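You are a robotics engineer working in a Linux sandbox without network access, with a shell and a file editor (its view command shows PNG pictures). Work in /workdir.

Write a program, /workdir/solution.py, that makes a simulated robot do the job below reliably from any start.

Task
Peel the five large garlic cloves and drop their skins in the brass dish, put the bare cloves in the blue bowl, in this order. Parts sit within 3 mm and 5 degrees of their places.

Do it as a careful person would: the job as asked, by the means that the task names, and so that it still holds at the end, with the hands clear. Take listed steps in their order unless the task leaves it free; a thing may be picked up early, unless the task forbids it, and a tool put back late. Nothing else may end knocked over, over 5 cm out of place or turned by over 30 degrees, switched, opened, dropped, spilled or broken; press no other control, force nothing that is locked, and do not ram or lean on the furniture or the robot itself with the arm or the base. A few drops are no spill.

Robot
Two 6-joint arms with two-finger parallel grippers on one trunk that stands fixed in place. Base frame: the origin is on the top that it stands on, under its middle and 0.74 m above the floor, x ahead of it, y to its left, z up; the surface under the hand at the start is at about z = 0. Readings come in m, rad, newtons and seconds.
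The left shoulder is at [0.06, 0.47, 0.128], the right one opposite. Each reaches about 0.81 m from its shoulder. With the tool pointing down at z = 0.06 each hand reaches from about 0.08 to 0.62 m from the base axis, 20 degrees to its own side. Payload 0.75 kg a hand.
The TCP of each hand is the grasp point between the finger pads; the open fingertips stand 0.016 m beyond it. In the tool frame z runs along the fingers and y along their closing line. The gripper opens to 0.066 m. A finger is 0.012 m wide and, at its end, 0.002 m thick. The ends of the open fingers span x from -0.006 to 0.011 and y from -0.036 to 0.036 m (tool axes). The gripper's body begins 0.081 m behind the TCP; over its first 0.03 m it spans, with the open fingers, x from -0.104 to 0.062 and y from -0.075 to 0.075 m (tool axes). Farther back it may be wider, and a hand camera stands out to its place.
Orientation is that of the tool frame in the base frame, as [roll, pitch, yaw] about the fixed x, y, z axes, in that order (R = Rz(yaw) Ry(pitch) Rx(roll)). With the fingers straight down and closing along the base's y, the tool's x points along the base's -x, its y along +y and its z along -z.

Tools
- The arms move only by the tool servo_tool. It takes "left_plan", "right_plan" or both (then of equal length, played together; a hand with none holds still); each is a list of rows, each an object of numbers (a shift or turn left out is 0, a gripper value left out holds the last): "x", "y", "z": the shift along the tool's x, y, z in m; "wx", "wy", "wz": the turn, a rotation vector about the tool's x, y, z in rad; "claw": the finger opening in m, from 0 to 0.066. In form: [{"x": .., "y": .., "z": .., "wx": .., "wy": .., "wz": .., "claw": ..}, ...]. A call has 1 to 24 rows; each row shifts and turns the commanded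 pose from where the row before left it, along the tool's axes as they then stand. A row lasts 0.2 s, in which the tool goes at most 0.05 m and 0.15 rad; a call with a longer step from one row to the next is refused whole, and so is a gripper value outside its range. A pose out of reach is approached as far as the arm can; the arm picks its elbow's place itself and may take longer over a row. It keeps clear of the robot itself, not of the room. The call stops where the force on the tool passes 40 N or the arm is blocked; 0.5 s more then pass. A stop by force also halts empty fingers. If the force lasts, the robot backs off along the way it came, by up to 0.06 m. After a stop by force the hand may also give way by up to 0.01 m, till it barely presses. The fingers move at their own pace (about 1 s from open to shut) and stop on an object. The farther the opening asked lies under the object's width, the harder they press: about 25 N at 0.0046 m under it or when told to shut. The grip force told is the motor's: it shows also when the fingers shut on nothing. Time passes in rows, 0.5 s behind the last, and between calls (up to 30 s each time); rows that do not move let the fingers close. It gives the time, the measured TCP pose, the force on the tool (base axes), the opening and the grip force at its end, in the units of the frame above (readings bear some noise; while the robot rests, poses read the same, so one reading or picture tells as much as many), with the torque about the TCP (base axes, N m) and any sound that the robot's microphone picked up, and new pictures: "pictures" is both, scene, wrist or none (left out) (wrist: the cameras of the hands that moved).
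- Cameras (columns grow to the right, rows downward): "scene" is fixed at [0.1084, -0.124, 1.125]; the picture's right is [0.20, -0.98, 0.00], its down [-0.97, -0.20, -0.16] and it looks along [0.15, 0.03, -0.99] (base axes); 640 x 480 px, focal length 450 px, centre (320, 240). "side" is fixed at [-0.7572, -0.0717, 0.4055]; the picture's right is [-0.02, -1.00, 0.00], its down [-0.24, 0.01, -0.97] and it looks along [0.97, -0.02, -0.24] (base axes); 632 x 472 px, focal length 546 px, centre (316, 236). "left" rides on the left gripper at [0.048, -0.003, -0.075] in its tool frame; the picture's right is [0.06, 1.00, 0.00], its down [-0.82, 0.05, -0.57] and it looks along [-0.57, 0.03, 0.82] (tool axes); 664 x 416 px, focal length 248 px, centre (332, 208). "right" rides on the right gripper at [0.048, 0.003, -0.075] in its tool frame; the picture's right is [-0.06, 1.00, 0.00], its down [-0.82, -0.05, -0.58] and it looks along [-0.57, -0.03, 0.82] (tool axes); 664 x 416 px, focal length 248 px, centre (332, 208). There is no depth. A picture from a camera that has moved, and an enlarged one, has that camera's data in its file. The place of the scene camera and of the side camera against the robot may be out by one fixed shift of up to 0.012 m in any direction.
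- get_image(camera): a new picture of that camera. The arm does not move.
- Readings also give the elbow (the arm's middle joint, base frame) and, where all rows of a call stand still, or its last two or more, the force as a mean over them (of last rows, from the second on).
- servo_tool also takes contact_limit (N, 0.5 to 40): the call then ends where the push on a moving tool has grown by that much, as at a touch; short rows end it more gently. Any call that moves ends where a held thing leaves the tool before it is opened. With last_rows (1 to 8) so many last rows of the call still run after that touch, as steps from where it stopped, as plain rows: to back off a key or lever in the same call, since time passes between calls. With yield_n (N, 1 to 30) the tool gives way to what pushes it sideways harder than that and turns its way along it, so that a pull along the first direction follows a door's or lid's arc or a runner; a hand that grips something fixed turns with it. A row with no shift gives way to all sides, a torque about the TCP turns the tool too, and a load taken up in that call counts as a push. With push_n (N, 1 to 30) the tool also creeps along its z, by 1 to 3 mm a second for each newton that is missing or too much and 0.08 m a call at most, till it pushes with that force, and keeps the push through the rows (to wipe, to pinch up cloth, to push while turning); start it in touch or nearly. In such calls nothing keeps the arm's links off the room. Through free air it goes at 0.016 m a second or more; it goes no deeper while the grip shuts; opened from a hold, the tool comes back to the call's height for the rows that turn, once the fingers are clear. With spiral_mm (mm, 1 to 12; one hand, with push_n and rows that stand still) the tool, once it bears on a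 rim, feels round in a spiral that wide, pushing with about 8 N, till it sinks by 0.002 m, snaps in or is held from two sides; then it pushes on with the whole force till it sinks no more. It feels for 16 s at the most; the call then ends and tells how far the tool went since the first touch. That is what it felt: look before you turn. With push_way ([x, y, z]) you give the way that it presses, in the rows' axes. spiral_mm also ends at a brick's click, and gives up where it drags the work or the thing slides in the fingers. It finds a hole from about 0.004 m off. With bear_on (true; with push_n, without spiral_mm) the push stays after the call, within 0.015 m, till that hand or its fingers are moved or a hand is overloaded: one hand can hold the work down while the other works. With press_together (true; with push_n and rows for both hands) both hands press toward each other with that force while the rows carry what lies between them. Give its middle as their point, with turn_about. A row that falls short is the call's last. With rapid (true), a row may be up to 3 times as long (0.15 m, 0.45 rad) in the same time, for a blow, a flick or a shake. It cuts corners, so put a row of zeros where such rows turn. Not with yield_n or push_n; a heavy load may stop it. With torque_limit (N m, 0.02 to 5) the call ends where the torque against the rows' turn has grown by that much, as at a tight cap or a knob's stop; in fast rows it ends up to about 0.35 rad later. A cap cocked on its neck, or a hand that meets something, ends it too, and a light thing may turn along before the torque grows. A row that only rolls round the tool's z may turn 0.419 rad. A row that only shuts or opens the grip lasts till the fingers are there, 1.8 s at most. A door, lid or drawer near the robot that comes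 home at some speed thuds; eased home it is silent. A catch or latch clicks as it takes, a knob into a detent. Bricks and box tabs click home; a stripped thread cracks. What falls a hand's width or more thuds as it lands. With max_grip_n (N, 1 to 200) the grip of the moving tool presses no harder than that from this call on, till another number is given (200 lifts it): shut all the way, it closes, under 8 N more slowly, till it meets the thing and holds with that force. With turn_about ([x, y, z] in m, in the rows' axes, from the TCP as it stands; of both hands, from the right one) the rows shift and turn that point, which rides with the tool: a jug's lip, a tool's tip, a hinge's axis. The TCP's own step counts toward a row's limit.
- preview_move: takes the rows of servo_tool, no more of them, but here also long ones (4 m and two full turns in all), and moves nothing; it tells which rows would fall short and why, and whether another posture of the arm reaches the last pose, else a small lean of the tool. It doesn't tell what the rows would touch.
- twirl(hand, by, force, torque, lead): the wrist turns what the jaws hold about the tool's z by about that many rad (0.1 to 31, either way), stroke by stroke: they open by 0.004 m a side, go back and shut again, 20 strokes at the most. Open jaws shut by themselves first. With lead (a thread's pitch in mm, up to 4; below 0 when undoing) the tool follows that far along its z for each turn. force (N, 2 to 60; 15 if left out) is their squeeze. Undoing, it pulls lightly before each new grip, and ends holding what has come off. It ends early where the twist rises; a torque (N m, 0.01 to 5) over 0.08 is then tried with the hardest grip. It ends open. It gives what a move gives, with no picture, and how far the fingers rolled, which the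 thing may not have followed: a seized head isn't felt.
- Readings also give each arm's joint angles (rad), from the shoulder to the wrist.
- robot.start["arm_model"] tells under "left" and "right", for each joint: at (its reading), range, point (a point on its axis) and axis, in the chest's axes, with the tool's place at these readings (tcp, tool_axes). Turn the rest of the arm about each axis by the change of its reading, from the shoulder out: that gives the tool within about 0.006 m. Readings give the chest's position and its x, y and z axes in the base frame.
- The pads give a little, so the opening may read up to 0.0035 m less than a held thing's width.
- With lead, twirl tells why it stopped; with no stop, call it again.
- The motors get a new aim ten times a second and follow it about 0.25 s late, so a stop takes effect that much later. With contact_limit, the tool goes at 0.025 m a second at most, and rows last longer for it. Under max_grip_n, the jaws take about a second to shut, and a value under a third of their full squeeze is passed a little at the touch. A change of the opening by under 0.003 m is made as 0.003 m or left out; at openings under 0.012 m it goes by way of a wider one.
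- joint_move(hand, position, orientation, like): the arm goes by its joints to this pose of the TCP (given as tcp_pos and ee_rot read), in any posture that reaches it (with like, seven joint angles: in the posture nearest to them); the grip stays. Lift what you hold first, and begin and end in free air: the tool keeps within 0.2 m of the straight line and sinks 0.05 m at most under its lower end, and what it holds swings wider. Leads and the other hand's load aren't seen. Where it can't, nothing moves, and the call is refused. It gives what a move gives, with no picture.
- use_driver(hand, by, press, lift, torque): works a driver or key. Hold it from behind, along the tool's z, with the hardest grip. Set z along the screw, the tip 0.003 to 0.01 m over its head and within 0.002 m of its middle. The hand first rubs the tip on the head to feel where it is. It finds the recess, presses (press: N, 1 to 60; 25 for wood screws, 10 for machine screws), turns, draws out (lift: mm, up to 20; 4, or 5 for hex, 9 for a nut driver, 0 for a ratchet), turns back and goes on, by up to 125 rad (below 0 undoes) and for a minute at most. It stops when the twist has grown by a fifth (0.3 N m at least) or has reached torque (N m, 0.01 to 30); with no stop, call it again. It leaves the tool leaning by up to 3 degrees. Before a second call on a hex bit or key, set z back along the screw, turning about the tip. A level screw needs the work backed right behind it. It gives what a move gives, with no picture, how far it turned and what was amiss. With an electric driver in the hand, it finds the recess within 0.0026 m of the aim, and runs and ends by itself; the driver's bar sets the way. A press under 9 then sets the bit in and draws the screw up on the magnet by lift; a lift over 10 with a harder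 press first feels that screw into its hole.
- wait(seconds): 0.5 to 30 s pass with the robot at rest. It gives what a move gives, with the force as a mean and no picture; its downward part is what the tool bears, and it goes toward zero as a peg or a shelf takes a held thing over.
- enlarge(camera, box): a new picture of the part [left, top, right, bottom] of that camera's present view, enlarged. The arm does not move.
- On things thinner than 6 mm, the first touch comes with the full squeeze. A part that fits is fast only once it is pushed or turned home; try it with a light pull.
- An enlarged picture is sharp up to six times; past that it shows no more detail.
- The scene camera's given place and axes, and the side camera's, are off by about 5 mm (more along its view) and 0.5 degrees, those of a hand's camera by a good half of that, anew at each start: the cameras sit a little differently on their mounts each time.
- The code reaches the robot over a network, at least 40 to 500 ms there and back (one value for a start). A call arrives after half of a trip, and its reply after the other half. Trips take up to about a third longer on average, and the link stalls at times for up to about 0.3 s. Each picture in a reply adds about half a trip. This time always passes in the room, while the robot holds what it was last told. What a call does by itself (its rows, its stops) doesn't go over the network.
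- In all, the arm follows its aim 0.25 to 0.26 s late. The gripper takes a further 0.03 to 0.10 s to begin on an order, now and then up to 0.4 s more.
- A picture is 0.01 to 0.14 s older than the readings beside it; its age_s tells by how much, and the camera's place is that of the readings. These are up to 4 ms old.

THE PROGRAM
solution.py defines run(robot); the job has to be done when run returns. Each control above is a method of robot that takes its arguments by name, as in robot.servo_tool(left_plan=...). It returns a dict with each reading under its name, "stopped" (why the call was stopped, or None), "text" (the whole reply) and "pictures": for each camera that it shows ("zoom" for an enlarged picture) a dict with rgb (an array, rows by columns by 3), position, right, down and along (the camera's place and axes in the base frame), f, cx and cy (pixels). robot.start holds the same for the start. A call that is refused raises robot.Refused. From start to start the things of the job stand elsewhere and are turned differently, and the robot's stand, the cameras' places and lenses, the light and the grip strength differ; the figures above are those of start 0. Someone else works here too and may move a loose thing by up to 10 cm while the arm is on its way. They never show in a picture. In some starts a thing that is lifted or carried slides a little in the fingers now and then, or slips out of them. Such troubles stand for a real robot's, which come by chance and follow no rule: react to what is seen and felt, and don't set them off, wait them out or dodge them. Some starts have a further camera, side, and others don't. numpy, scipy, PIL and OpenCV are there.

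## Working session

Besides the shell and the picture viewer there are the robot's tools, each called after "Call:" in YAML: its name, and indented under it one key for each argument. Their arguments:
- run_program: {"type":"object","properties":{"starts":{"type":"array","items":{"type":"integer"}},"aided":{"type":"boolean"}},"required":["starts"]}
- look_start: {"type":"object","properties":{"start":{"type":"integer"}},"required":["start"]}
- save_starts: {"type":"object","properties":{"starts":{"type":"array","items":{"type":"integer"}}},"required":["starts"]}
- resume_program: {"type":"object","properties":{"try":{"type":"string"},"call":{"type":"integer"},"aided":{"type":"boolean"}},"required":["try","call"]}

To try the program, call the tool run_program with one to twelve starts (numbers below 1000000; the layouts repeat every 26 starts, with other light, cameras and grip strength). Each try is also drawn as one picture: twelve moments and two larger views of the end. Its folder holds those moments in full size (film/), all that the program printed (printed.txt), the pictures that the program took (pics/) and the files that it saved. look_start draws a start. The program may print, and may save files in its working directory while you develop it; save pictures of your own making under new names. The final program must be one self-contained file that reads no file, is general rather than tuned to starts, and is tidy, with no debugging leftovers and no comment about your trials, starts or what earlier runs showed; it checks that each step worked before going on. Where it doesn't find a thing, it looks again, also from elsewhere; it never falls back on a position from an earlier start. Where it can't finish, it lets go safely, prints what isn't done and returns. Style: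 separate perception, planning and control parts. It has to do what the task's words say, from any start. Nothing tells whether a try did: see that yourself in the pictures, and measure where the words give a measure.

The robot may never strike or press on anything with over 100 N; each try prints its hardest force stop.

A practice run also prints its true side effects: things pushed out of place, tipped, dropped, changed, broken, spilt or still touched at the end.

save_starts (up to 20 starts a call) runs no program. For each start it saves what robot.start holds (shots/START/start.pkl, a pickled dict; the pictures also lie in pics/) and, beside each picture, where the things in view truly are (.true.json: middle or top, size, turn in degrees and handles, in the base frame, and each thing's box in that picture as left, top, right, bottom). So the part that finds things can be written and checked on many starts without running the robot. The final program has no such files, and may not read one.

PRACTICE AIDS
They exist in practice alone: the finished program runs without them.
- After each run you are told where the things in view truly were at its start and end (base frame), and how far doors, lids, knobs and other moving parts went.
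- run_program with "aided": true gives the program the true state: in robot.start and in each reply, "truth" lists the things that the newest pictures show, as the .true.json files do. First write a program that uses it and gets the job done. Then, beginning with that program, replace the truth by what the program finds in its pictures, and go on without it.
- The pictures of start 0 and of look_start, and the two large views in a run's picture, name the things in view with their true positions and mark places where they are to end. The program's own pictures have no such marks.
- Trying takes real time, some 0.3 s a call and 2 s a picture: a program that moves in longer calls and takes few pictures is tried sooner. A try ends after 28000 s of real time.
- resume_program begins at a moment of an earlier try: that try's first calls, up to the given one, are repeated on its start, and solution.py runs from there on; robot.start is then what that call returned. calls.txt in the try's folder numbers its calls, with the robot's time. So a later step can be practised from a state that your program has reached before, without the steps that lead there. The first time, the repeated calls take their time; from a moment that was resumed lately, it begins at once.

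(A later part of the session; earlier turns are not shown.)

Call:
run_program:
  starts: [0,1,3,4,5,8,15,20]
  aided: true

```text
start 0: the program ran to its end; ended at 3751 s after 2790 calls; force stops 0; side effects: none; picture: runs/020_start0/film.png
truly, at the start (base frame, m): large clove skin middle [0.067, 0.191, 0.01], turned -113.0 degrees; large clove skin middle [0.113, 0.126, 0.01], turned -28.0 degrees; large clove skin middle [0.181, 0.151, 0.01], turned 24.0 degrees; large clove skin middle [0.185, 0.229, 0.01], turned 111.0 degrees; large clove skin middle [0.112, 0.253, 0.01], turned 179.0 degrees; large garlic clove middle [0.082, 0.186, 0.012], turned -113.0 degrees; large garlic clove middle [0.119, 0.141, 0.012], turned -28.0 degrees; large garlic clove middle [0.174, 0.165, 0.012], turned 24.0 degrees; large garlic clove middle [0.171, 0.222, 0.012], turned 111.0 degrees; large garlic clove middle [0.113, 0.237, 0.012], turned 179.0 degrees; brass dish middle [0.12, -0.24, 0.021], turned -90.0 degrees; steel plate middle [0.132, 0.19, 0.007], turned -96.0 degrees
truly, at the end (base frame, m): large clove skin middle [0.134, -0.265, 0.011], turned 101.0 degrees; large clove skin middle [0.168, 0.163, 0.022], turned -131.0 degrees; large clove skin middle [0.131, -0.251, 0.009], turned 28.0 degrees; large clove skin middle [0.13, -0.219, 0.009], turned 71.0 degrees; large clove skin middle [0.107, -0.255, 0.009], turned 24.0 degrees; large garlic clove middle [0.426, 0.097, 0.008], turned 85.0 degrees; large garlic clove middle [0.177, 0.151, 0.016], turned -131.0 degrees; large garlic clove middle [0.164, 0.17, 0.012], turned -40.0 degrees; large garlic clove middle [0.245, -0.073, 0.015], turned -1.0 degrees; large garlic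 clove middle [0.477, -0.013, 0.008], turned 23.0 degrees; brass dish middle [0.12, -0.24, 0.021], turned -90.0 degrees; steel plate middle [0.132, 0.19, 0.007], turned -96.0 degrees; peeling bowl middle [0.238, -0.061, 0.04], turned -88.0 degrees
Not done: one unpeeled clove is left near [0.18 0.15].
Not done: one bare clove is left near [ 0.48 -0.02].
Not confirmed: 4 of 5 skins are made out in the brass dish.
Not confirmed: 1 of 5 bare cloves are made out in the blue bowl.
calls 2790 real 3108

start 1: the program ran to its end; ended at 593 s after 490 calls; force stops 0; side effects: none; picture: runs/020_start1/film.png
truly, at the start (base frame, m): large clove skin middle [0.021, 0.163, 0.01], turned -109.0 degrees; large clove skin middle [0.071, 0.101, 0.01], turned -24.0 degrees; large clove skin middle [0.138, 0.131, 0.01], turned 28.0 degrees; large clove skin middle [0.136, 0.209, 0.01], turned 116.0 degrees; large clove skin middle [0.061, 0.227, 0.01], turned -177.0 degrees; large garlic clove middle [0.036, 0.159, 0.012], turned -109.0 degrees; large garlic clove middle [0.077, 0.116, 0.012], turned -24.0 degrees; large garlic clove middle [0.13, 0.144, 0.012], turned 28.0 degrees; large garlic clove middle [0.122, 0.202, 0.012], turned 115.0 degrees; large garlic clove middle [0.064, 0.212, 0.012], turned -177.0 degrees; brass dish middle [0.12, -0.24, 0.021], turned -90.0 degrees; steel plate middle [0.086, 0.167, 0.007], turned -91.0 degrees
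truly, at the end (base frame, m): large clove skin middle [0.133, -0.272, 0.009], turned 42.0 degrees; large clove skin middle [0.104, -0.255, 0.01], turned 21.0 degrees; large clove skin middle [0.103, -0.206, 0.023], turned 82.0 degrees; large clove skin middle [0.14, -0.25, 0.009], turned 44.0 degrees; large clove skin middle [0.145, -0.223, 0.009], turned 33.0 degrees; large garlic clove middle [0.268, -0.064, 0.014], turned -7.0 degrees; large garlic clove middle [0.21, -0.061, 0.015], turned -6.0 degrees; large garlic clove middle [0.239, -0.038, 0.014], turned -34.0 degrees; large garlic clove middle [0.232, -0.072, 0.015], turned -39.0 degrees; large garlic clove middle [0.213, -0.035, 0.015], turned -77.0 degrees; brass dish middle [0.12, -0.24, 0.021], turned -90.0 degrees; steel plate middle [0.086, 0.167, 0.007], turned -91.0 degrees
Done: 5 of 5 skins are made out in the brass dish.
Done: 5 of 5 bare cloves are made out in the blue bowl.
calls 490 real 637

start 3: the program ran to its end; ended at 928 s after 772 calls; force stops 0; side effects: none; picture: runs/020_start3/film.png
truly, at the start (base frame, m): large clove skin middle [0.17, 0.221, 0.01], turned -133.0 degrees; large clove skin middle [0.192, 0.145, 0.01], turned -48.0 degrees; large clove skin middle [0.265, 0.145, 0.01], turned 4.0 degrees; large clove skin middle [0.294, 0.217, 0.01], turned 91.0 degrees; large clove skin middle [0.234, 0.264, 0.01], turned 159.0 degrees; large garlic clove middle [0.183, 0.212, 0.012], turned -133.0 degrees; large garlic clove middle [0.203, 0.156, 0.012], turned -48.0 degrees; large garlic clove middle [0.262, 0.16, 0.012], turned 4.0 degrees; large garlic clove middle [0.279, 0.215, 0.012], turned 91.0 degrees; large garlic clove middle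 [0.23, 0.249, 0.012], turned 159.0 degrees; steel plate middle [0.231, 0.199, 0.007], turned -116.0 degrees; brass dish middle [0.12, -0.24, 0.021], turned -90.0 degrees
truly, at the end (base frame, m): large clove skin middle [0.147, -0.249, 0.023], turned 74.0 degrees; large clove skin middle [0.109, -0.252, 0.023], turned 104.0 degrees; large clove skin middle [0.132, -0.228, 0.023], turned 43.0 degrees; large clove skin middle [0.24, 0.136, 0.009], turned 9.0 degrees; large clove skin middle [0.105, -0.21, 0.023], turned 58.0 degrees; large garlic clove middle [0.262, -0.048, 0.015], turned -163.0 degrees; large garlic clove middle [0.261, -0.072, 0.015], turned 145.0 degrees; large garlic clove middle [0.235, -0.07, 0.014], turned 26.0 degrees; large garlic clove middle [0.24, 0.151, 0.013], turned 9.0 degrees; large garlic clove middle [0.25, -0.097, 0.019], turned -28.0 degrees; brass dish middle [0.12, -0.24, 0.021], turned -90.0 degrees; steel plate middle [0.322, 0.12, 0.007], turned -25.0 degrees; peeling bowl middle [0.249, -0.072, 0.04], turned -104.0 degrees
Not done: one unpeeled clove is left near [0.23 0.15].
Not confirmed: 4 of 5 skins are made out in the brass dish.
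Not confirmed: 4 of 5 bare cloves are made out in the blue bowl.
calls 772 real 931

start 4: the program ran to its end; ended at 664 s after 520 calls; force stops 0; side effects: none; picture: runs/020_start4/film.png
truly, at the start (base frame, m): large clove skin middle [0.148, 0.323, 0.01], turned -108.0 degrees; large clove skin middle [0.2, 0.263, 0.01], turned -23.0 degrees; large clove skin middle [0.266, 0.295, 0.01], turned 30.0 degrees; large clove skin middle [0.261, 0.373, 0.01], turned 117.0 degrees; large clove skin middle [0.187, 0.389, 0.01], turned -175.0 degrees; large garlic clove middle [0.163, 0.32, 0.012], turned -108.0 degrees; large garlic clove middle [0.204, 0.278, 0.012], turned -23.0 degrees; large garlic clove middle [0.257, 0.307, 0.012], turned 30.0 degrees; large garlic clove middle [0.248, 0.364, 0.012], turned 117.0 degrees; large garlic clove middle [0.189, 0.373, 0.012], turned -175.0 degrees; steel plate middle [0.212, 0.329, 0.007], turned -90.0 degrees; peeling bowl middle [0.24, 0.1, 0.04], turned -90.0 degrees
truly, at the end (base frame, m): large clove skin middle [0.151, -0.087, 0.01], turned 30.0 degrees; large clove skin middle [0.114, -0.079, 0.023], turned 67.0 degrees; large clove skin middle [0.118, -0.11, 0.023], turned 139.0 degrees; large clove skin middle [0.137, -0.097, 0.023], turned 102.0 degrees; large clove skin middle [0.104, -0.109, 0.01], turned 38.0 degrees; large garlic clove middle [0.242, 0.122, 0.021], turned -53.0 degrees; large garlic clove middle [0.255, 0.066, 0.014], turned 2.0 degrees; large garlic clove middle [0.274, 0.098, 0.015], turned 41.0 degrees; large garlic clove middle [0.24, 0.092, 0.014], turned -2.0 degrees; large garlic clove middle [0.225, 0.115, 0.015], turned -2.0 degrees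; steel plate middle [0.212, 0.329, 0.007], turned -90.0 degrees; peeling bowl middle [0.24, 0.1, 0.04], turned -90.0 degrees
Done: 5 of 5 skins are made out in the brass dish.
Not confirmed: 4 of 5 bare cloves are made out in the blue bowl.
calls 520 real 697

start 5: the program ran to its end; ended at 1965 s after 1695 calls; force stops 0; side effects: none; picture: runs/020_start5/film.png
truly, at the start (base frame, m): large clove skin middle [0.041, 0.203, 0.01], turned -121.0 degrees; large clove skin middle [0.078, 0.133, 0.01], turned -37.0 degrees; large clove skin middle [0.149, 0.148, 0.01], turned 16.0 degrees; large clove skin middle [0.164, 0.224, 0.01], turned 103.0 degrees; large clove skin middle [0.095, 0.258, 0.01], turned 171.0 degrees; large garlic clove middle [0.055, 0.196, 0.012], turned -121.0 degrees; large garlic clove middle [0.086, 0.146, 0.012], turned -37.0 degrees; large garlic clove middle [0.144, 0.162, 0.012], turned 16.0 degrees; large garlic clove middle [0.149, 0.22, 0.012], turned 103.0 degrees; large garlic clove middle [0.094, 0.242, 0.012], turned 171.0 degrees; steel plate middle [0.106, 0.193, 0.007], turned -104.0 degrees; brass dish middle [0.12, -0.24, 0.021], turned -90.0 degrees
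truly, at the end (base frame, m): large clove skin middle [0.132, -0.209, 0.023], turned 59.0 degrees; large clove skin middle [0.096, -0.252, 0.023], turned 83.0 degrees; large clove skin middle [0.14, -0.253, 0.01], turned 47.0 degrees; large clove skin middle [0.108, -0.223, 0.023], turned 92.0 degrees; large clove skin middle [0.119, -0.279, 0.023], turned -99.0 degrees; large garlic clove middle [0.252, -0.047, 0.017], turned 59.0 degrees; large garlic clove middle [0.241, -0.014, 0.014], turned 169.0 degrees; large garlic clove middle [0.221, -0.051, 0.015], turned 154.0 degrees; large garlic clove middle [0.287, -0.065, 0.017], turned 5.0 degrees; large garlic clove middle [0.234, -0.08, 0.015], turned -5.0 degrees; brass dish middle [0.12, -0.24, 0.021], turned -90.0 degrees; steel plate middle [0.106, 0.194, 0.007], turned -104.0 degrees
Done: 5 of 5 skins are made out in the brass dish.
Done: 5 of 5 bare cloves are made out in the blue bowl.
calls 1695 real 1702

start 8: the program ran to its end; ended at 735 s after 594 calls; force stops 0; side effects: none; picture: runs/020_start8/film.png
truly, at the start (base frame, m): large clove skin middle [0.125, 0.21, 0.01], turned -129.0 degrees; large clove skin middle [0.152, 0.135, 0.01], turned -44.0 degrees; large clove skin middle [0.224, 0.141, 0.01], turned 9.0 degrees; large clove skin middle [0.249, 0.215, 0.01], turned 96.0 degrees; large clove skin middle [0.185, 0.257, 0.01], turned 164.0 degrees; large garlic clove middle [0.138, 0.201, 0.012], turned -129.0 degrees; large garlic clove middle [0.161, 0.148, 0.012], turned -44.0 degrees; large garlic clove middle [0.221, 0.156, 0.012], turned 8.0 degrees; large garlic clove middle [0.233, 0.212, 0.012], turned 96.0 degrees; large garlic clove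 middle [0.182, 0.242, 0.012], turned 164.0 degrees; steel plate middle [0.187, 0.192, 0.007], turned -111.0 degrees; brass dish middle [0.12, -0.24, 0.021], turned -90.0 degrees; peeling bowl middle [0.24, -0.05, 0.04], turned -90.0 degrees
truly, at the end (base frame, m): large clove skin middle [0.11, -0.27, 0.023], turned 103.0 degrees; large clove skin middle [0.098, -0.214, 0.023], turned 88.0 degrees; large clove skin middle [0.133, -0.252, 0.009], turned 35.0 degrees; large clove skin middle [0.095, -0.23, 0.008], turned 175.0 degrees; large clove skin middle [0.119, -0.208, 0.023], turned 54.0 degrees; large garlic clove middle [0.255, -0.067, 0.014], turned -90.0 degrees; large garlic clove middle [0.21, -0.063, 0.015], turned 53.0 degrees; large garlic clove middle [0.278, -0.044, 0.015], turned 52.0 degrees; large garlic clove middle [0.209, -0.025, 0.015], turned -58.0 degrees; large garlic clove middle [0.236, -0.048, 0.014], turned -14.0 degrees; brass dish middle [0.12, -0.24, 0.021], turned -90.0 degrees; steel plate middle [0.187, 0.192, 0.007], turned -111.0 degrees
Done: 5 of 5 skins are made out in the brass dish.
Done: 5 of 5 bare cloves are made out in the blue bowl.
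calls 594 real 750

start 15: the program ran to its end; ended at 741 s after 567 calls; force stops 0; side effects: none; picture: runs/020_start15/film.png
truly, at the start (base frame, m): large clove skin middle [0.087, 0.249, 0.01], turned -118.0 degrees; large clove skin middle [0.128, 0.18, 0.01], turned -33.0 degrees; large clove skin middle [0.198, 0.199, 0.01], turned 19.0 degrees; large clove skin middle [0.208, 0.276, 0.01], turned 106.0 degrees; large clove skin middle [0.138, 0.306, 0.01], turned 174.0 degrees; large garlic clove middle [0.102, 0.243, 0.012], turned -118.0 degrees; large garlic clove middle [0.135, 0.194, 0.012], turned -34.0 degrees; large garlic clove middle [0.192, 0.213, 0.012], turned 19.0 degrees; large garlic clove middle [0.194, 0.271, 0.012], turned 106.0 degrees; large garlic clove middle [0.138, 0.29, 0.012], turned 174.0 degrees; steel plate middle [0.152, 0.242, 0.007], turned -101.0 degrees; brass dish middle [0.12, -0.19, 0.021], turned -90.0 degrees; peeling bowl middle [0.24, 0.0, 0.04], turned -90.0 degrees
truly, at the end (base frame, m): large clove skin middle [0.144, -0.232, 0.024], turned -156.0 degrees; large clove skin middle [0.119, -0.158, 0.023], turned 77.0 degrees; large clove skin middle [0.1, -0.195, 0.009], turned -168.0 degrees; large clove skin middle [0.143, -0.198, 0.01], turned 60.0 degrees; large clove skin middle [0.109, -0.213, 0.025], turned -170.0 degrees; large garlic clove middle [0.261, -0.03, 0.015], turned -31.0 degrees; large garlic clove middle [0.214, -0.012, 0.015], turned 88.0 degrees; large garlic clove middle [0.221, 0.02, 0.014], turned -24.0 degrees; large garlic clove middle [0.261, 0.011, 0.015], turned -91.0 degrees; large garlic clove middle [0.24, -0.006, 0.014], turned -161.0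 degrees; steel plate middle [0.152, 0.243, 0.007], turned -101.0 degrees; brass dish middle [0.12, -0.19, 0.021], turned -90.0 degrees
Done: 5 of 5 skins are made out in the brass dish.
Done: 5 of 5 bare cloves are made out in the blue bowl.
calls 567 real 774

start 20: the program ran to its end; ended at 1743 s after 1427 calls; force stops 0; side effects: none; picture: runs/020_start20/film.png
truly, at the start (base frame, m): large clove skin middle [0.09, 0.176, 0.01], turned -111.0 degrees; large clove skin middle [0.138, 0.112, 0.01], turned -27.0 degrees; large clove skin middle [0.206, 0.139, 0.01], turned 26.0 degrees; large clove skin middle [0.207, 0.217, 0.01], turned 113.0 degrees; large clove skin middle [0.134, 0.239, 0.01], turned -179.0 degrees; large garlic clove middle [0.105, 0.171, 0.012], turned -111.0 degrees; large garlic clove middle [0.144, 0.127, 0.012], turned -27.0 degrees; large garlic clove middle [0.198, 0.153, 0.012], turned 26.0 degrees; large garlic clove middle [0.193, 0.21, 0.012], turned 113.0 degrees; large garlic clove middle [0.135, 0.223, 0.012], turned -179.0 degrees; steel plate middle [0.155, 0.177, 0.007], turned -94.0 degrees; brass dish middle [0.12, -0.24, 0.021], turned -90.0 degrees
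truly, at the end (base frame, m): large clove skin middle [0.114, -0.276, 0.011], turned 11.0 degrees; large clove skin middle [0.151, -0.259, 0.012], turned 34.0 degrees; large clove skin middle [0.132, -0.238, 0.009], turned 71.0 degrees; large clove skin middle [0.111, -0.25, 0.009], turned 76.0 degrees; large clove skin middle [0.094, -0.273, 0.023], turned 154.0 degrees; large garlic clove middle [0.178, -0.046, 0.014], turned -32.0 degrees; large garlic clove middle [0.2, -0.075, 0.015], turned 160.0 degrees; large garlic clove middle [0.23, -0.086, 0.014], turned -38.0 degrees; large garlic clove middle [0.222, -0.053, 0.014], turned 37.0 degrees; large garlic clove middle [0.248, -0.057, 0.014], turned -45.0 degrees; brass dish middle [0.12, -0.24, 0.021], turned -90.0 degrees; steel plate middle [0.158, 0.194, 0.007], turned -97.0 degrees
Done: 5 of 5 skins are made out in the brass dish.
Done: 5 of 5 bare cloves are made out in the blue bowl.
calls 1427 real 1547
```

```bash
cd /workdir; ls; wc -l src/*.py dev.py chaos.py; cat src/a_head.py src/b_shapes.py
```

```text
__pycache__
base0.py
body1.py
build.sh
chaos.py
dev.py
dl.py
ed.py
exp.py
fitfing.py
fitshape.py
fitshape2.py
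lg.sh
lib.py
lr.sh
mkexp.py
mont.py
pics
runs
shots
solution.py
src
start0
t1.py
t10.py
t11.py
t12.py
t13.py
t14.py
t15.py
t16.py
t17.py
t2.py
t3.py
t4.py
t5.py
t6.py
t7.py
t8.py
t9.py
v.py
vis0.py
w
   96 src/a_head.py
  141 src/b_shapes.py
  381 src/c_vision.py
  241 src/d_plan.py
  191 src/e_arm.py
  304 src/f_job.py
   76 dev.py
   22 chaos.py
 1452 total
"""Peel five garlic cloves with two arms.

The left hand holds a clove by its bare root end, the right hand pinches the skin's tail, draws the
skin off and drops it in the brass dish. The bare cloves wait on the plate until all skins are in
the dish, and then go into the blue bowl.

The fixed camera tells roughly where things are. Each grip is then guided by the camera of the hand
that grips, by fitting the clove's outline, because the joint readings are too coarse for it.
"""
from contextlib import suppress
from dataclasses import dataclass, replace
from itertools import islice

import cv2
import numpy as np
from scipy import ndimage
from scipy.optimize import least_squares
from scipy.spatial import KDTree
from scipy.spatial.transform import Rotation

UP = np.array([0.0, 0.0, 1.0])


class Trouble(Exception):
    """A step did not work; the message says which."""


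# ======================================================================================
# Geometry
# ======================================================================================

def unit(v):
    return np.asarray(v, float) / np.linalg.norm(v)


def turn(rotvec):
    return Rotation.from_rotvec(rotvec).as_matrix()


def turn_of(matrix):
    return Rotation.from_matrix(matrix).as_rotvec()


def heading(azimuth):
    return np.array([np.cos(azimuth), np.sin(azimuth), 0.0])


def azimuth_of(v):
    return float(np.arctan2(v[1], v[0]))


def wrapped(angle):
    return (angle + np.pi) % (2 * np.pi) - np.pi


def at_height(p, z):
    return np.array([p[0], p[1], z])


def apart(a, b):
    """Distance seen from above."""
    return float(np.hypot(a[0] - b[0], a[1] - b[1]))


@dataclass(frozen=True)
class Pose:
    p: np.ndarray
    R: np.ndarray

    def __matmul__(self, other):
        return Pose(self.p + self.R @ other.p, self.R @ other.R)

    def inverse(self):
        return Pose(-self.R.T @ self.p, self.R.T)

    def place(self, points):
        return np.asarray(points, float) @ self.R.T + self.p

    def shifted(self, by):
        return Pose(self.p + by, self.R)

    def backed(self, rise):
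        """A tool's pose drawn back along its fingers until it is so much higher."""
        return self.shifted(self.R[:, 2] * rise / self.R[2, 2])

    def backed_to(self, z):
        return self.backed(z - self.p[2])


def tool_axes(azimuth, lean=0.0, way=None):
    """Fingers down and the camera side facing `azimuth`; then the fingers lean that way, or toward `way`."""
    x = heading(azimuth)
    tilt = turn(lean * np.cross(-UP, x if way is None else heading(way)))
    return tilt @ np.column_stack([x, np.cross(-UP, x), -UP])


# ======================================================================================
# What is known of the things and of the fingers
# ======================================================================================

CLOVES = 5
COUNTER = np.array([[-0.06, -0.60], [0.66, 0.58]])     # its least and greatest x and y


def rings(profile, section):
    """Points of a body along x, from (station, radius) in mm and a section's Fourier terms."""
    angle = np.arange(20) * np.pi / 10
    bulge = 1 + sum(c * np.cos(k * angle) + s * np.sin(k * angle) for k, c, s in section)
    return 1e-3 * np.array([[x, r * b * np.sin(a), r * b * np.cos(a)]
                            for x, r in profile for a, b in zip(angle, bulge)])


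# A clove's frame starts at its root end; x runs to the tail and z is up while it lies.
SECTION = ((2, -0.055, 0.055), (3, 0.06, 0.005))
ROOT_END = rings(((-0.1, 3.5), (1.5, 6.15), (4, 7.9), (8.5, 9.1), (13, 9.4)), SECTION)
FLESH_TIP = rings(((13, 9.3), (18.5, 8.6), (23.5, 7.0), (28, 4.9), (35.5, 1.0)), SECTION)
SKIN_BELLY = rings(((13, 9.45), (18.5, 9.08), (23.5, 7.56), (28, 5.47)), SECTION)
SKIN_MOUTH = rings(((10.3, 9.6), (13, 9.7)), SECTION)
SKIN_NECK = rings(((28, 5.47), (33, 2.7), (36.2, 1.46)), SECTION)
TAIL = np.vstack([rings(((36.2, 2.25),), ((2, 0.11, 0.16),)), rings(((44, 1.7),), ((2, -0.4, 0.05),)),
                  rings(((51.9, 1.47),), ((2, -0.22, -0.05),))])
BELLY = np.array([0.018, 0.0, 0.0])     # a point inside every kind of piece
BELLY_HEIGHT = 0.008                    # how high it is above what the piece lies on
LYING_DROOP = np.radians(11.3)


@dataclass(frozen=True, eq=False)
class Kind:
    """A clove in its skin, a bare clove or an empty skin, as convex parts of each material."""
    name: str
    flesh: tuple
    skin: tuple

    @property
    def parts(self):
        return self.flesh + self.skin


WHOLE = Kind("unpeeled clove", (ROOT_END,), (SKIN_BELLY, SKIN_NECK, TAIL))
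BARE = Kind("bare clove", (ROOT_END, FLESH_TIP), ())
SKIN = Kind("skin", (), (np.vstack([SKIN_MOUTH, SKIN_BELLY]), SKIN_NECK, TAIL))


@dataclass(frozen=True)
class Vessel:
    name: str
    material: str
    radius: float
    rim: float          # heights above the counter
    floor: float
    room: float         # radius of the floor

    def radius_at(self, z):
        return np.interp(z, (0.0, self.rim), (self.room + 0.006, self.radius))

    def intrusion(self, middle, points):
        """How far the points reach in through the outside of the wall; below zero they stay clear."""
        z = points[:, 2]
        return np.minimum(self.radius_at(z) - np.hypot(*(points - middle).T[:2]), 2 * (self.rim + 0.004 - z)).max()


PLATE = Vessel("plate", "steel", 0.105, 0.014, 0.003, 0.087)
BOWL = Vessel("blue bowl", "blue", 0.093, 0.080, 0.005, 0.050)
DISH = Vessel("brass dish", "brass", 0.068, 0.041, 0.004, 0.048)
OPEN = Vessel("open counter", "stone", 0.0, 0.0, 0.0, 0.080)
GOALS = {SKIN: DISH, BARE: BOWL}


@dataclass(frozen=True)
class Piece:
    kind: Kind
    pose: Pose
    holder: Vessel = OPEN

    @staticmethod
    def resting(kind, belly, azimuth, standing=False):
        """A piece that lies on its side, or a skin that stands on its open end."""
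        R = turn(azimuth * UP) @ turn([0.0, -np.pi / 2 if standing else LYING_DROOP, 0.0])
        return Piece(kind, Pose(belly - R @ BELLY, R))

    @property
    def azimuth(self):
        return azimuth_of(self.axis)

    @property
    def belly(self):
        return self.pose.place(BELLY)

    @property
    def axis(self):
        return self.pose.R[:, 0]

    @property
    def points(self):
        return self.pose.place(np.vstack(self.kind.parts))

    def at(self, station):
        return self.pose.place([station, 0.0, 0.0])

    def carried(self, frame):
        return replace(self, pose=frame @ self.pose)

    def shifted(self, by):
        return replace(self, pose=self.pose.shifted(by))

    def levelled(self, eye, floor):
        """The piece moved onto a floor, along the line of sight as far as that is steep enough to tell."""
        ray, rise = unit(self.belly - eye), floor + BELLY_HEIGHT - self.belly[2]
        return self.shifted(at_height(ray * rise * ray[2] / (ray[2] ** 2 + 0.1), rise))


TIP_Z = 0.0155                          # the fingertips' end, in the tool frame
TIP_NEAR, TIP_FAR = 0.0089, -0.0012     # their corners along the tool's x


def fingertip_edges(gap):
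    """Points on the outline of both fingertips as the hand's camera sees it, and their tangents."""
    points, tangents = [], []
    for side in (-1, 1):
        y = gap / 2 - 0.0001
        corners = np.array([[TIP_NEAR + 0.0026, y + 0.0084, TIP_Z - 0.014], [TIP_NEAR, y + 0.0015, TIP_Z],
                            [TIP_NEAR, y, TIP_Z], [TIP_FAR, y, TIP_Z],
                            [TIP_FAR - 0.0049, y + 0.00135, TIP_Z - 0.014]]) * [1, side, 1]
        for a, b, count in zip(corners, corners[1:], (14, 2, 8, 14)):
            points.append(a + np.linspace(0.15, 0.85, count)[:, None] * (b - a))
            tangents.append(np.tile(unit(a - b) * side, (count, 1)))
    return np.vstack(points), np.vstack(tangents)



def hand_points(gap):
    """Points on the fingers' edges, on the near face of the gripper's body and on the camera's line of sight."""
    fingers = [[x, side * y, TIP_Z - d] for d in np.arange(0, 0.09, 0.006) for side in (-1, 1)
               for x in (TIP_FAR - 0.35 * d, TIP_NEAR + 0.186 * d) for y in (0.008, gap / 2 + 0.0015 + 0.5 * d)]
    body = [[x, y, -0.081] for x in np.linspace(-0.104, 0.062, 8) for y in np.linspace(-0.075, 0.075, 7)]
    return np.array(fingers + body), np.linspace([0.012, 0.0, 0.0], [0.055, 0.0, -0.075], 12)
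```

```bash
cd /workdir; cat src/c_vision.py
```

```text
# ======================================================================================
# Perception
# ======================================================================================

@dataclass(frozen=True)
class View:
    """A picture with its camera; the pose's axes are the picture's right, down and along.

    `tint` is how the counter looks to this camera. All colours are judged against it.
    """
    rgb: np.ndarray
    pose: Pose
    f: float
    centre: np.ndarray
    tint: np.ndarray = None

    @staticmethod
    def of(picture, tint=None):
        axes = np.column_stack([picture[k] for k in ("right", "down", "along")])
        pose = Pose(np.array(picture["position"], float), Rotation.from_matrix(axes).as_matrix())
        view = View(np.asarray(picture["rgb"]), pose, picture["f"], np.array([picture["cx"], picture["cy"]]))
        return replace(view, tint=counter_tint(view) if tint is None else tint)

    @property
    def size(self):
        return np.array(self.rgb.shape[1::-1])

    def depth(self, points):
        return (points - self.pose.p) @ self.pose.R[:, 2]

    def project(self, points):
        local = (np.asarray(points, float) - self.pose.p) @ self.pose.R
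        return self.centre + self.f * local[..., :2] / np.maximum(local[..., 2:], 1e-3)

    def rays(self, pixels):
        flat = (np.asarray(pixels, float) - self.centre) / self.f
        return np.concatenate([flat, np.ones_like(flat[..., :1])], -1) @ self.pose.R.T

    def shows(self, points):
        pixels = self.project(points)
        return np.all((pixels >= 0) & (pixels <= self.size), axis=-1)

    def box_around(self, points, margin):
        """A box of the picture's proportions around the points, inside the picture."""
        pixels = np.clip(self.project(points), 0, self.size)
        low, high = pixels.min(0) - margin, pixels.max(0) + margin
        size = self.size * np.clip(np.max((high - low) / self.size), 1 / 6, 0.98)
        corner = np.clip((low + high - size) / 2, 0, self.size - size)
        return [int(round(v)) for v in np.r_[corner, corner + size]]

    def silhouette(self, parts, pose):
        mask = np.zeros(self.rgb.shape[:2], np.uint8)
        for part in parts:
            corners = np.clip(self.project(pose.place(part)), -5000, 5000)
            cv2.fillConvexPoly(mask, cv2.convexHull(corners.astype(np.int32)), 1)
        return mask > 0


def sample(image, pixels):
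    x, y = (np.atleast_2d(pixels[..., k] - 0.5).astype(np.float32) for k in (0, 1))
    values = cv2.remap(image, x, y, cv2.INTER_LINEAR, borderMode=cv2.BORDER_REPLICATE)
    return values.reshape(pixels.shape[:-1] + image.shape[2:])


def blurred(image, sigma):
    return cv2.GaussianBlur(image.astype(np.float32), (0, 0), sigma)


def grown(mask, by):
    """The mask with its edge moved outward by so many pixels, or inward if that is below zero."""
    if by < 0:
        return ~grown(~mask, -by)
    return cv2.distanceTransform((~mask).astype(np.uint8), cv2.DIST_L2, 5) <= by


def filled(mask):
    """The mask's large patches, each widened to its convex hull."""
    hulls = np.zeros(mask.shape, np.uint8)
    for contour in cv2.findContours(mask.astype(np.uint8), cv2.RETR_EXTERNAL, cv2.CHAIN_APPROX_SIMPLE)[0]:
        if cv2.contourArea(contour) > 250:
            cv2.fillConvexPoly(hulls, cv2.convexHull(contour), 1)
    return hulls > 0


def chroma(rgb):
    """Per pixel: log(red / green), log(green / blue) and brightness."""
    smooth = blurred(rgb, 1.2)
    log = np.log(smooth + 6)
    return np.dstack([log[..., 0] - log[..., 1], log[..., 1] - log[..., 2], smooth.mean(2)])


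def level_grid(low, high, cell, z):
    axes = [np.arange(a, b, cell) for a, b in zip(low, high)]
    return np.stack(np.meshgrid(*axes, [z], indexing="ij"), -1)[:, :, 0]


def counter_tint(view):
    grid = level_grid((0.0, -0.5), (0.56, 0.5), 0.008, 0.0)
    values = sample(chroma(view.rgb), view.project(grid[view.shows(grid)]))
    return np.median(values[values[:, 2] > 0.6 * np.percentile(values[:, 2], 75)], axis=0)


class Colours:
    """Masks of the materials in one picture."""

    def __init__(self, view):
        values = chroma(view.rgb)
        red, yellow = values[..., 0] - view.tint[0], values[..., 1] - view.tint[1]
        light = values[..., 2] / view.tint[2]
        self.dark = light < 0.5
        self.blue = (red < -0.3) & (yellow < -0.2)
        self.brass = (yellow > 0.45) & (red > 0.05)
        self.skin = (red - 0.4 * yellow > 0.125) & (red > 0.05) & (yellow < 0.15) & (light > 0.25)
        self.flesh = (yellow - red > 0.11) & (yellow > 0.05) & (yellow < 0.45) & (light > 0.25)


class Chart:
    """Redraws the counter as from straight above, true to scale on one level."""

    def __init__(self, view, level, cell):
        coarse = level_grid(*COUNTER, 0.01, level)
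        shown = coarse[view.shows(coarse)] if view.shows(coarse).any() else coarse[0]
        self.points = level_grid(shown.min(0)[:2] - 0.01, shown.max(0)[:2] + 0.01, cell, level)
        self.pixels, self.shown = view.project(self.points), view.shows(self.points)
        self.pixels_per_cell = cell * view.f / np.abs(view.depth(shown)).min()

    def image(self, image):
        return sample(blurred(image, 0.3 * self.pixels_per_cell), self.pixels)

    def mask(self, mask):
        return (self.image(mask) > 0.5) & self.shown


def find_vessel(view, vessel):
    """The middle of a vessel's floor, found by its round edge; None if it is not in view."""
    cell = 0.002
    chart, colours = Chart(view, vessel.rim, cell), Colours(view)
    log = np.log(chart.image(view.rgb.mean(2)) + 8)
    smooth = cv2.medianBlur(np.abs(blurred(log, 0.7) - blurred(log, 1.6)), 5) < 0.012
    smooth = grown(grown(smooth, -2), 2)
    if vessel is PLATE:
        material, radius = smooth & chart.mask(~(colours.dark | colours.blue | colours.brass)), vessel.room
    else:
        material, radius = chart.mask(getattr(colours, vessel.material)), vessel.radius
    hidden = (~chart.shown | grown(grown(chart.mask(colours.dark), -3), 6)
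              | grown(grown(chart.mask(colours.skin | colours.flesh), -1.5), 6.5))
    other = ~(material | hidden)
    offsets = cell * np.arange(-60, 61)
    beyond = np.hypot(offsets, offsets[:, None]) - radius
    inside, outside = (-0.038 < beyond) & (beyond < -0.003), (0 < beyond) & (beyond < 0.025)

    def share(mask, ring):
        return cv2.filter2D(np.float32(mask), -1, np.float32(ring / ring.sum()), borderType=cv2.BORDER_CONSTANT)

    agree = np.array([share(material, inside), share(other, outside)])
    disagree = np.array([share(other, inside), share(material & ~hidden, outside)])
    best = np.unravel_index(np.argmax((agree - disagree).sum(0)), other.shape)
    find_vessel.dbg=(agree[:, best[0], best[1]],disagree[:, best[0], best[1]],material,other)
    sure = all(pro[best] > max(0.15, 2.5 * contra[best]) for pro, contra in zip(agree, disagree))
    return at_height(chart.points[best], vessel.floor) if sure else None


def aligned(view, middle):
    """The view turned so that it shows the bowl where that is known to stand; unchanged if it shows too little."""
    colours, turned = Colours(view), view
    blue = filled(grown(grown(colours.blue, -3), 3))
    clear = blue | ~grown(grown(colours.dark, -4), 4)
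    bowl = np.array([BOWL.radius_at(z) * heading(a) + z * UP for z in (0.0, BOWL.rim) for a in np.arange(0, 6.3, 0.2)])
    for _ in range(8):
        shape = turned.silhouette([bowl], Pose(at_height(middle, 0.0), np.eye(3))) & clear
        if min(shape.sum(), blue.sum()) < 3000:
            return view
        found, wanted = (unit(turned.rays(np.argwhere(mask).mean(0)[::-1])) for mask in (blue, shape))
        turned = replace(view, pose=Pose(view.pose.p, turn(np.cross(found, wanted)) @ turned.pose.R))
    return turned if np.sum(shape & blue) > 0.7 * np.sum(shape | blue) else view


CELL, MARGIN = 0.001, 56        # of the charts on which pieces are sought; no piece reaches farther, in cells


def footprint(piece, slant):
    """Cells that a piece at the origin covers to a slanting view, and what each shows: 0 flesh, 1 skin, 2 either."""
    canvas = np.zeros((2 * MARGIN, 2 * MARGIN), np.uint8)
    layers = [(1, part) for part in piece.kind.flesh] + [(2, part) for part in piece.kind.skin]
    for material, part in layers[::-1] if piece.axis @ np.r_[slant, 1.0] < 0 else layers:      # the far end first
        points = piece.pose.place(part)
        corners = np.round((points[:, :2] - points[:, 2:] * slant) / CELL) + MARGIN
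        cv2.fillConvexPoly(canvas, cv2.convexHull(corners[:, ::-1].astype(np.int32)), material)
    cells = 2 * np.argwhere(canvas[::2, ::2])
    near_flesh, near_skin = (cv2.dilate(np.uint8(canvas == k), np.ones((7, 7)))[tuple(cells.T)] for k in (1, 2))
    return cells - MARGIN, near_skin * (1 + near_flesh)


def best_fit(masks, templates):
    """The template that explains most of the masks: its piece, the cell that it is at, its match and its cells."""
    spots = np.argwhere(grown(masks[2], -2))
    spots = spots[spots.sum(1) % 2 == 0]
    most, best = -np.inf, (None, None, 0.0, None)
    for turned in templates if len(spots) else ():
        matches = np.array([masks[material, spots[:, :1] + cells[:, 0], spots[:, 1:] + cells[:, 1]].mean(1)
                            for _, cells, material in turned])
        gains = (matches - 0.3) * np.array([len(cells) for _, cells, _ in turned])[:, None]
        k, spot = np.unravel_index(ndimage.gaussian_filter1d(gains, 1, axis=0, mode="wrap").argmax(), gains.shape)
        if gains[k, spot] > most:
            piece, cells, _ = turned[k]
            most, best = gains[k, spot], (piece, spots[spot], matches[k, spot], spots[spot] + cells)
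    return best


def chart_garlic(view, holder):
    """A fine chart, and its masks of flesh and of skin inside the bowl, the dish or neither."""
    chart, colours = Chart(view, holder.floor + BELLY_HEIGHT, CELL), Colours(view)
    blue, brass = filled(chart.mask(colours.blue)), filled(chart.mask(colours.brass))
    region = {BOWL: blue, DISH: brass}.get(holder, ~(blue | brass))
    return chart, region & chart.mask(colours.flesh), region & chart.mask(colours.skin)


def count_heap(view, kind):
    """About how many bare cloves are in the bowl, or skins in the dish, by the area that they cover."""
    _, flesh, skin = chart_garlic(view, GOALS[kind])
    mask, area_of_one = (skin, 320) if kind is SKIN else (flesh, 380)
    return round(grown(grown(grown(mask, 1), -2.5), 1.5).sum() / area_of_one)


def find_pieces(view, holder):
    """The cloves and skins that lie in a vessel, or on the open counter."""
    chart, *materials = chart_garlic(view, holder)
    flesh, skin = (mask & ~grown(grown(grown(mask, 2), -27), 35) for mask in materials)     # no huge patches
    masks = np.array([flesh, skin, grown(grown(flesh | skin, 1.5), -1.5)])
    forms = [[Piece.resting(SKIN, np.zeros(3), 0.0, standing=True)]] + [
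        [Piece.resting(kind, np.zeros(3), azimuth) for azimuth in np.radians(np.arange(0, 360, 7.5))]
        for kind in (SKIN, BARE, WHOLE) if holder is not DISH]
    labels, _ = ndimage.label(grown(grown(masks[2], -3.5), 22))
    pieces = []
    for label, box in enumerate(ndimage.find_objects(labels), 1):
        ray = chart.points[box].mean((0, 1)) - view.pose.p
        templates = [[(piece, *footprint(piece, ray[:2] / ray[2])) for piece in turned] for turned in forms]
        left = np.pad(masks[:, box[0], box[1]] & (labels[box] == label), ((0, 0), (MARGIN, MARGIN), (MARGIN, MARGIN)))
        while True:
            piece, spot, match, cells = best_fit(left, templates)
            if match < 0.6:
                break
            place = chart.points[box][0, 0] + at_height(CELL * (spot - MARGIN), 0.0)
            pieces.append(replace(piece.shifted(place), holder=holder))
            find_pieces.dbg.append(round(match,2))
            taken = np.zeros(left.shape[1:], bool)
            taken[tuple(cells.T)] = True
            left &= ~grown(taken, 2.5)
    return pieces
find_pieces.dbg=[]


def recognise(view, known):
    """A lying piece in the direction in which a hand's camera sees it, at the distance that it is known to have."""
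    eye, distance = view.pose.p, np.linalg.norm(known.belly - view.pose.p)
    alike = [seen.shifted(eye + distance * unit(seen.belly - eye) - seen.belly)
             for seen in find_pieces(view, known.holder) if seen.kind is known.kind]
    near = [seen for seen in alike if np.linalg.norm(seen.belly - known.belly) < 0.055]
    if not near:
        raise Trouble(f"the {known.kind.name} is not where it was seen")
    return min(near, key=lambda seen: np.linalg.norm(seen.belly - known.belly) - 0.01 * seen.axis @ known.axis)


def outline_points(view, mask, count=150):
    """Sub-pixel points on a blob's edge, denser where it bends, and a point just outside each."""
    contours, _ = cv2.findContours(mask.astype(np.uint8), cv2.RETR_EXTERNAL, cv2.CHAIN_APPROX_NONE)
    edge = ndimage.gaussian_filter1d(max(contours, key=len)[:, 0] + 0.5, 1.5, axis=0, mode="wrap")
    along = ndimage.gaussian_filter1d(edge, 3.0, axis=0, order=1, mode="wrap")
    outward = np.c_[-along[:, 1], along[:, 0]] / (np.linalg.norm(along, axis=1)[:, None] + 1e-9)
    share = np.cumsum(np.linalg.norm(outward - np.roll(outward, 1, 0), axis=1) + 25 / len(edge))
    keep = np.unique(np.searchsorted(share, np.linspace(0, share[-1], count, endpoint=False)))
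    edge, outward = edge[keep], outward[keep]
    steps = np.arange(-3, 4.01, 0.5)
    profile = sample(blurred(view.rgb, 0.8), edge[:, None] + steps[:, None] * outward[:, None])
    change = profile[:, 2:] - profile[:, :-2]
    grey = change.mean(2)
    weight = (grey ** 2 + 9 * ((change - grey[..., None]) ** 2).sum(2)) ** 2 + 1e-9
    return edge + outward * (weight @ steps[1:-1] / weight.sum(1))[:, None], edge + 4 * outward


def distance_to_outline(pixels, view, parts, pose):
    """Signed distance in pixels to the outline of a shape that is made of convex parts."""
    distances = []
    for part in parts:
        corners = view.project(pose.place(part))
        hull = corners[cv2.convexHull(corners.astype(np.float32), returnPoints=False)[:, 0]]
        side = np.roll(hull, -1, 0) - hull
        normal = np.c_[side[:, 1], -side[:, 0]] / (np.linalg.norm(side, axis=1)[:, None] + 1e-12)
        distances.append((pixels @ normal.T - (normal * hull).sum(1)).max(1))
    return np.min(distances, axis=0)


def fit_outline(view, edge, doubtful, guess, expected, turn_doubt, scales):
    """The pose whose outline lies on the edge points, and the misfit in m.

    `expected` is what is known beforehand: its axes are right within `turn_doubt` (rad, about each).
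    Doubtful points may be the edge of a finger in front, so they count only near or outside the outline.
    """
    depth, parts = view.depth(expected.belly), expected.kind.parts
    mm_per_pixel = 1e3 * depth / view.f

    def pose_of(x):
        R = expected.pose.R @ turn(x[3:] * 0.05)
        return Pose(guess.place(BELLY) + view.pose.R @ x[:3] * 1e-3 - R @ BELLY, R)

    def residuals(x, used, scale):
        pose = pose_of(x)
        off = distance_to_outline(edge[used], view, parts, pose) * mm_per_pixel / scale
        prior = np.r_[x[3:] * 0.05 / turn_doubt, (view.depth(pose.place(BELLY)) - depth) / 0.012]
        return np.r_[np.sign(off) * np.sqrt(np.log1p(off ** 2)), 1.5 * prior]

    x = np.r_[np.zeros(3), turn_of(expected.pose.R.T @ guess.R) / 0.05]
    used = ~doubtful if np.mean(doubtful) < 0.6 else np.ones_like(doubtful)
    for scale in scales:
        x = x + least_squares(lambda d: residuals(x + d, used, scale), np.zeros(6), max_nfev=25, ftol=1e-4).x
        off = distance_to_outline(edge, view, parts, pose_of(x)) * mm_per_pixel
        used = ~doubtful | (off > -0.6)
    return pose_of(x), 1e-3 * np.median(np.abs(off[used])) if used.any() else np.inf


def measure(view, expected, slack, turn_doubt):
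    """The piece fitted closely to its outline; None if no such piece is within `slack` of its expected place."""
    kind, colours = expected.kind, Colours(view)
    pixels_per_mm = 1e-3 * view.f / view.depth(expected.belly)
    coloured = colours.flesh & bool(kind.flesh) | colours.skin & bool(kind.skin)
    coloured = grown(ndimage.binary_fill_holes(grown(coloured, 0.6 * pixels_per_mm)), -1.2 * pixels_per_mm)
    coloured = grown(coloured, 0.6 * pixels_per_mm)
    pose = expected.pose
    for reach, scales in ((slack, (2.0, 0.7)), (0.002, (0.7, 0.3))):
        shape = view.silhouette(kind.parts, pose)
        labels, _ = ndimage.label(coloured & grown(shape, 1e3 * reach * pixels_per_mm))
        areas = np.bincount(labels.ravel(), minlength=2)[1:]
        if not shape.any() or areas.max() < 0.35 * shape.sum():
            return None
        blob = labels == areas.argmax() + 1
        if reach == slack:
            found, wanted = (view.rays(np.argwhere(mask).mean(0)[::-1]) for mask in (blob, shape))
            pose = pose.shifted((found - wanted) * view.depth(expected.belly))
        edge, outside = outline_points(view, blob)
        real = np.all((outside > 1) & (outside < view.size - 1), axis=1) & (sample(np.float32(coloured), outside) < 0.5)
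        if real.sum() < 25:
            return None
        doubtful = sample(np.float32(colours.dark), outside[real]) > 0.5
        pose, misfit = fit_outline(view, edge[real], doubtful, pose, expected, np.array(turn_doubt), scales)
    body, colour = (kind.skin, colours.skin) if kind.skin else (kind.flesh, colours.flesh)
    body = view.silhouette(body, pose) & (colour | ~colours.dark)
    measure.dbg=(pose,edge[real],misfit,colour[body].sum()/max(body.sum(),1))
    return replace(expected, pose=pose) if misfit < 0.0006 and colour[body].sum() > 0.65 * body.sum() else None


def fit_mount(view, gap):
    """Corrects a hand camera's pose (in the tool frame) so that the fingertips lie where it sees them."""
    points, tangents = fingertip_edges(gap)
    across = view.project(points + 1e-3 * tangents) - view.project(points)
    outward = np.c_[across[:, 1], -across[:, 0]] / np.linalg.norm(across, axis=1)[:, None]
    grey = blurred(view.rgb, 1.0).mean(2)
    light = np.log(grey + 8)
    offset = np.zeros(3)
    for span, step, reach in ((0.012, 0.0008, 4), (0.001, 0.0002, 2)):
        axis = np.arange(-span, span + 1e-9, step)
        offsets = offset + np.stack(np.meshgrid(axis, axis, axis), -1).reshape(-1, 3)
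        pixels = view.project(points + offsets[:, None])
        contrast = sample(light, pixels + reach * outward) - sample(light, pixels - reach * outward)
        scores = np.clip(contrast, -0.3, 0.7).mean(1)
        offset = offsets[scores.argmax()]
    steps = np.arange(-5, 5.1, 0.5)
    pixels = view.project(points + offset)
    profile = sample(grey, pixels[:, None] + steps[:, None] * outward[:, None])
    weight = np.maximum(profile[:, 2:] - profile[:, :-2], 0) ** 4 + 1e-9
    seen = pixels + outward * (weight @ steps[1:-1] / weight.sum(1))[:, None]

    def mount_of(x):
        return Pose(view.pose.p - offset - 1e-3 * x[:3], view.pose.R @ turn([0, 0, 0.01 * x[3]]))

    def residuals(x):
        return np.r_[((seen - replace(view, pose=mount_of(x)).project(points)) * outward).sum(1), 0.3 * x]

    fit = least_squares(residuals, np.zeros(4), loss="cauchy", f_scale=0.7)
    return mount_of(fit.x), scores.max() > 0.3 and np.median(np.abs(fit.fun)) < 0.8
```

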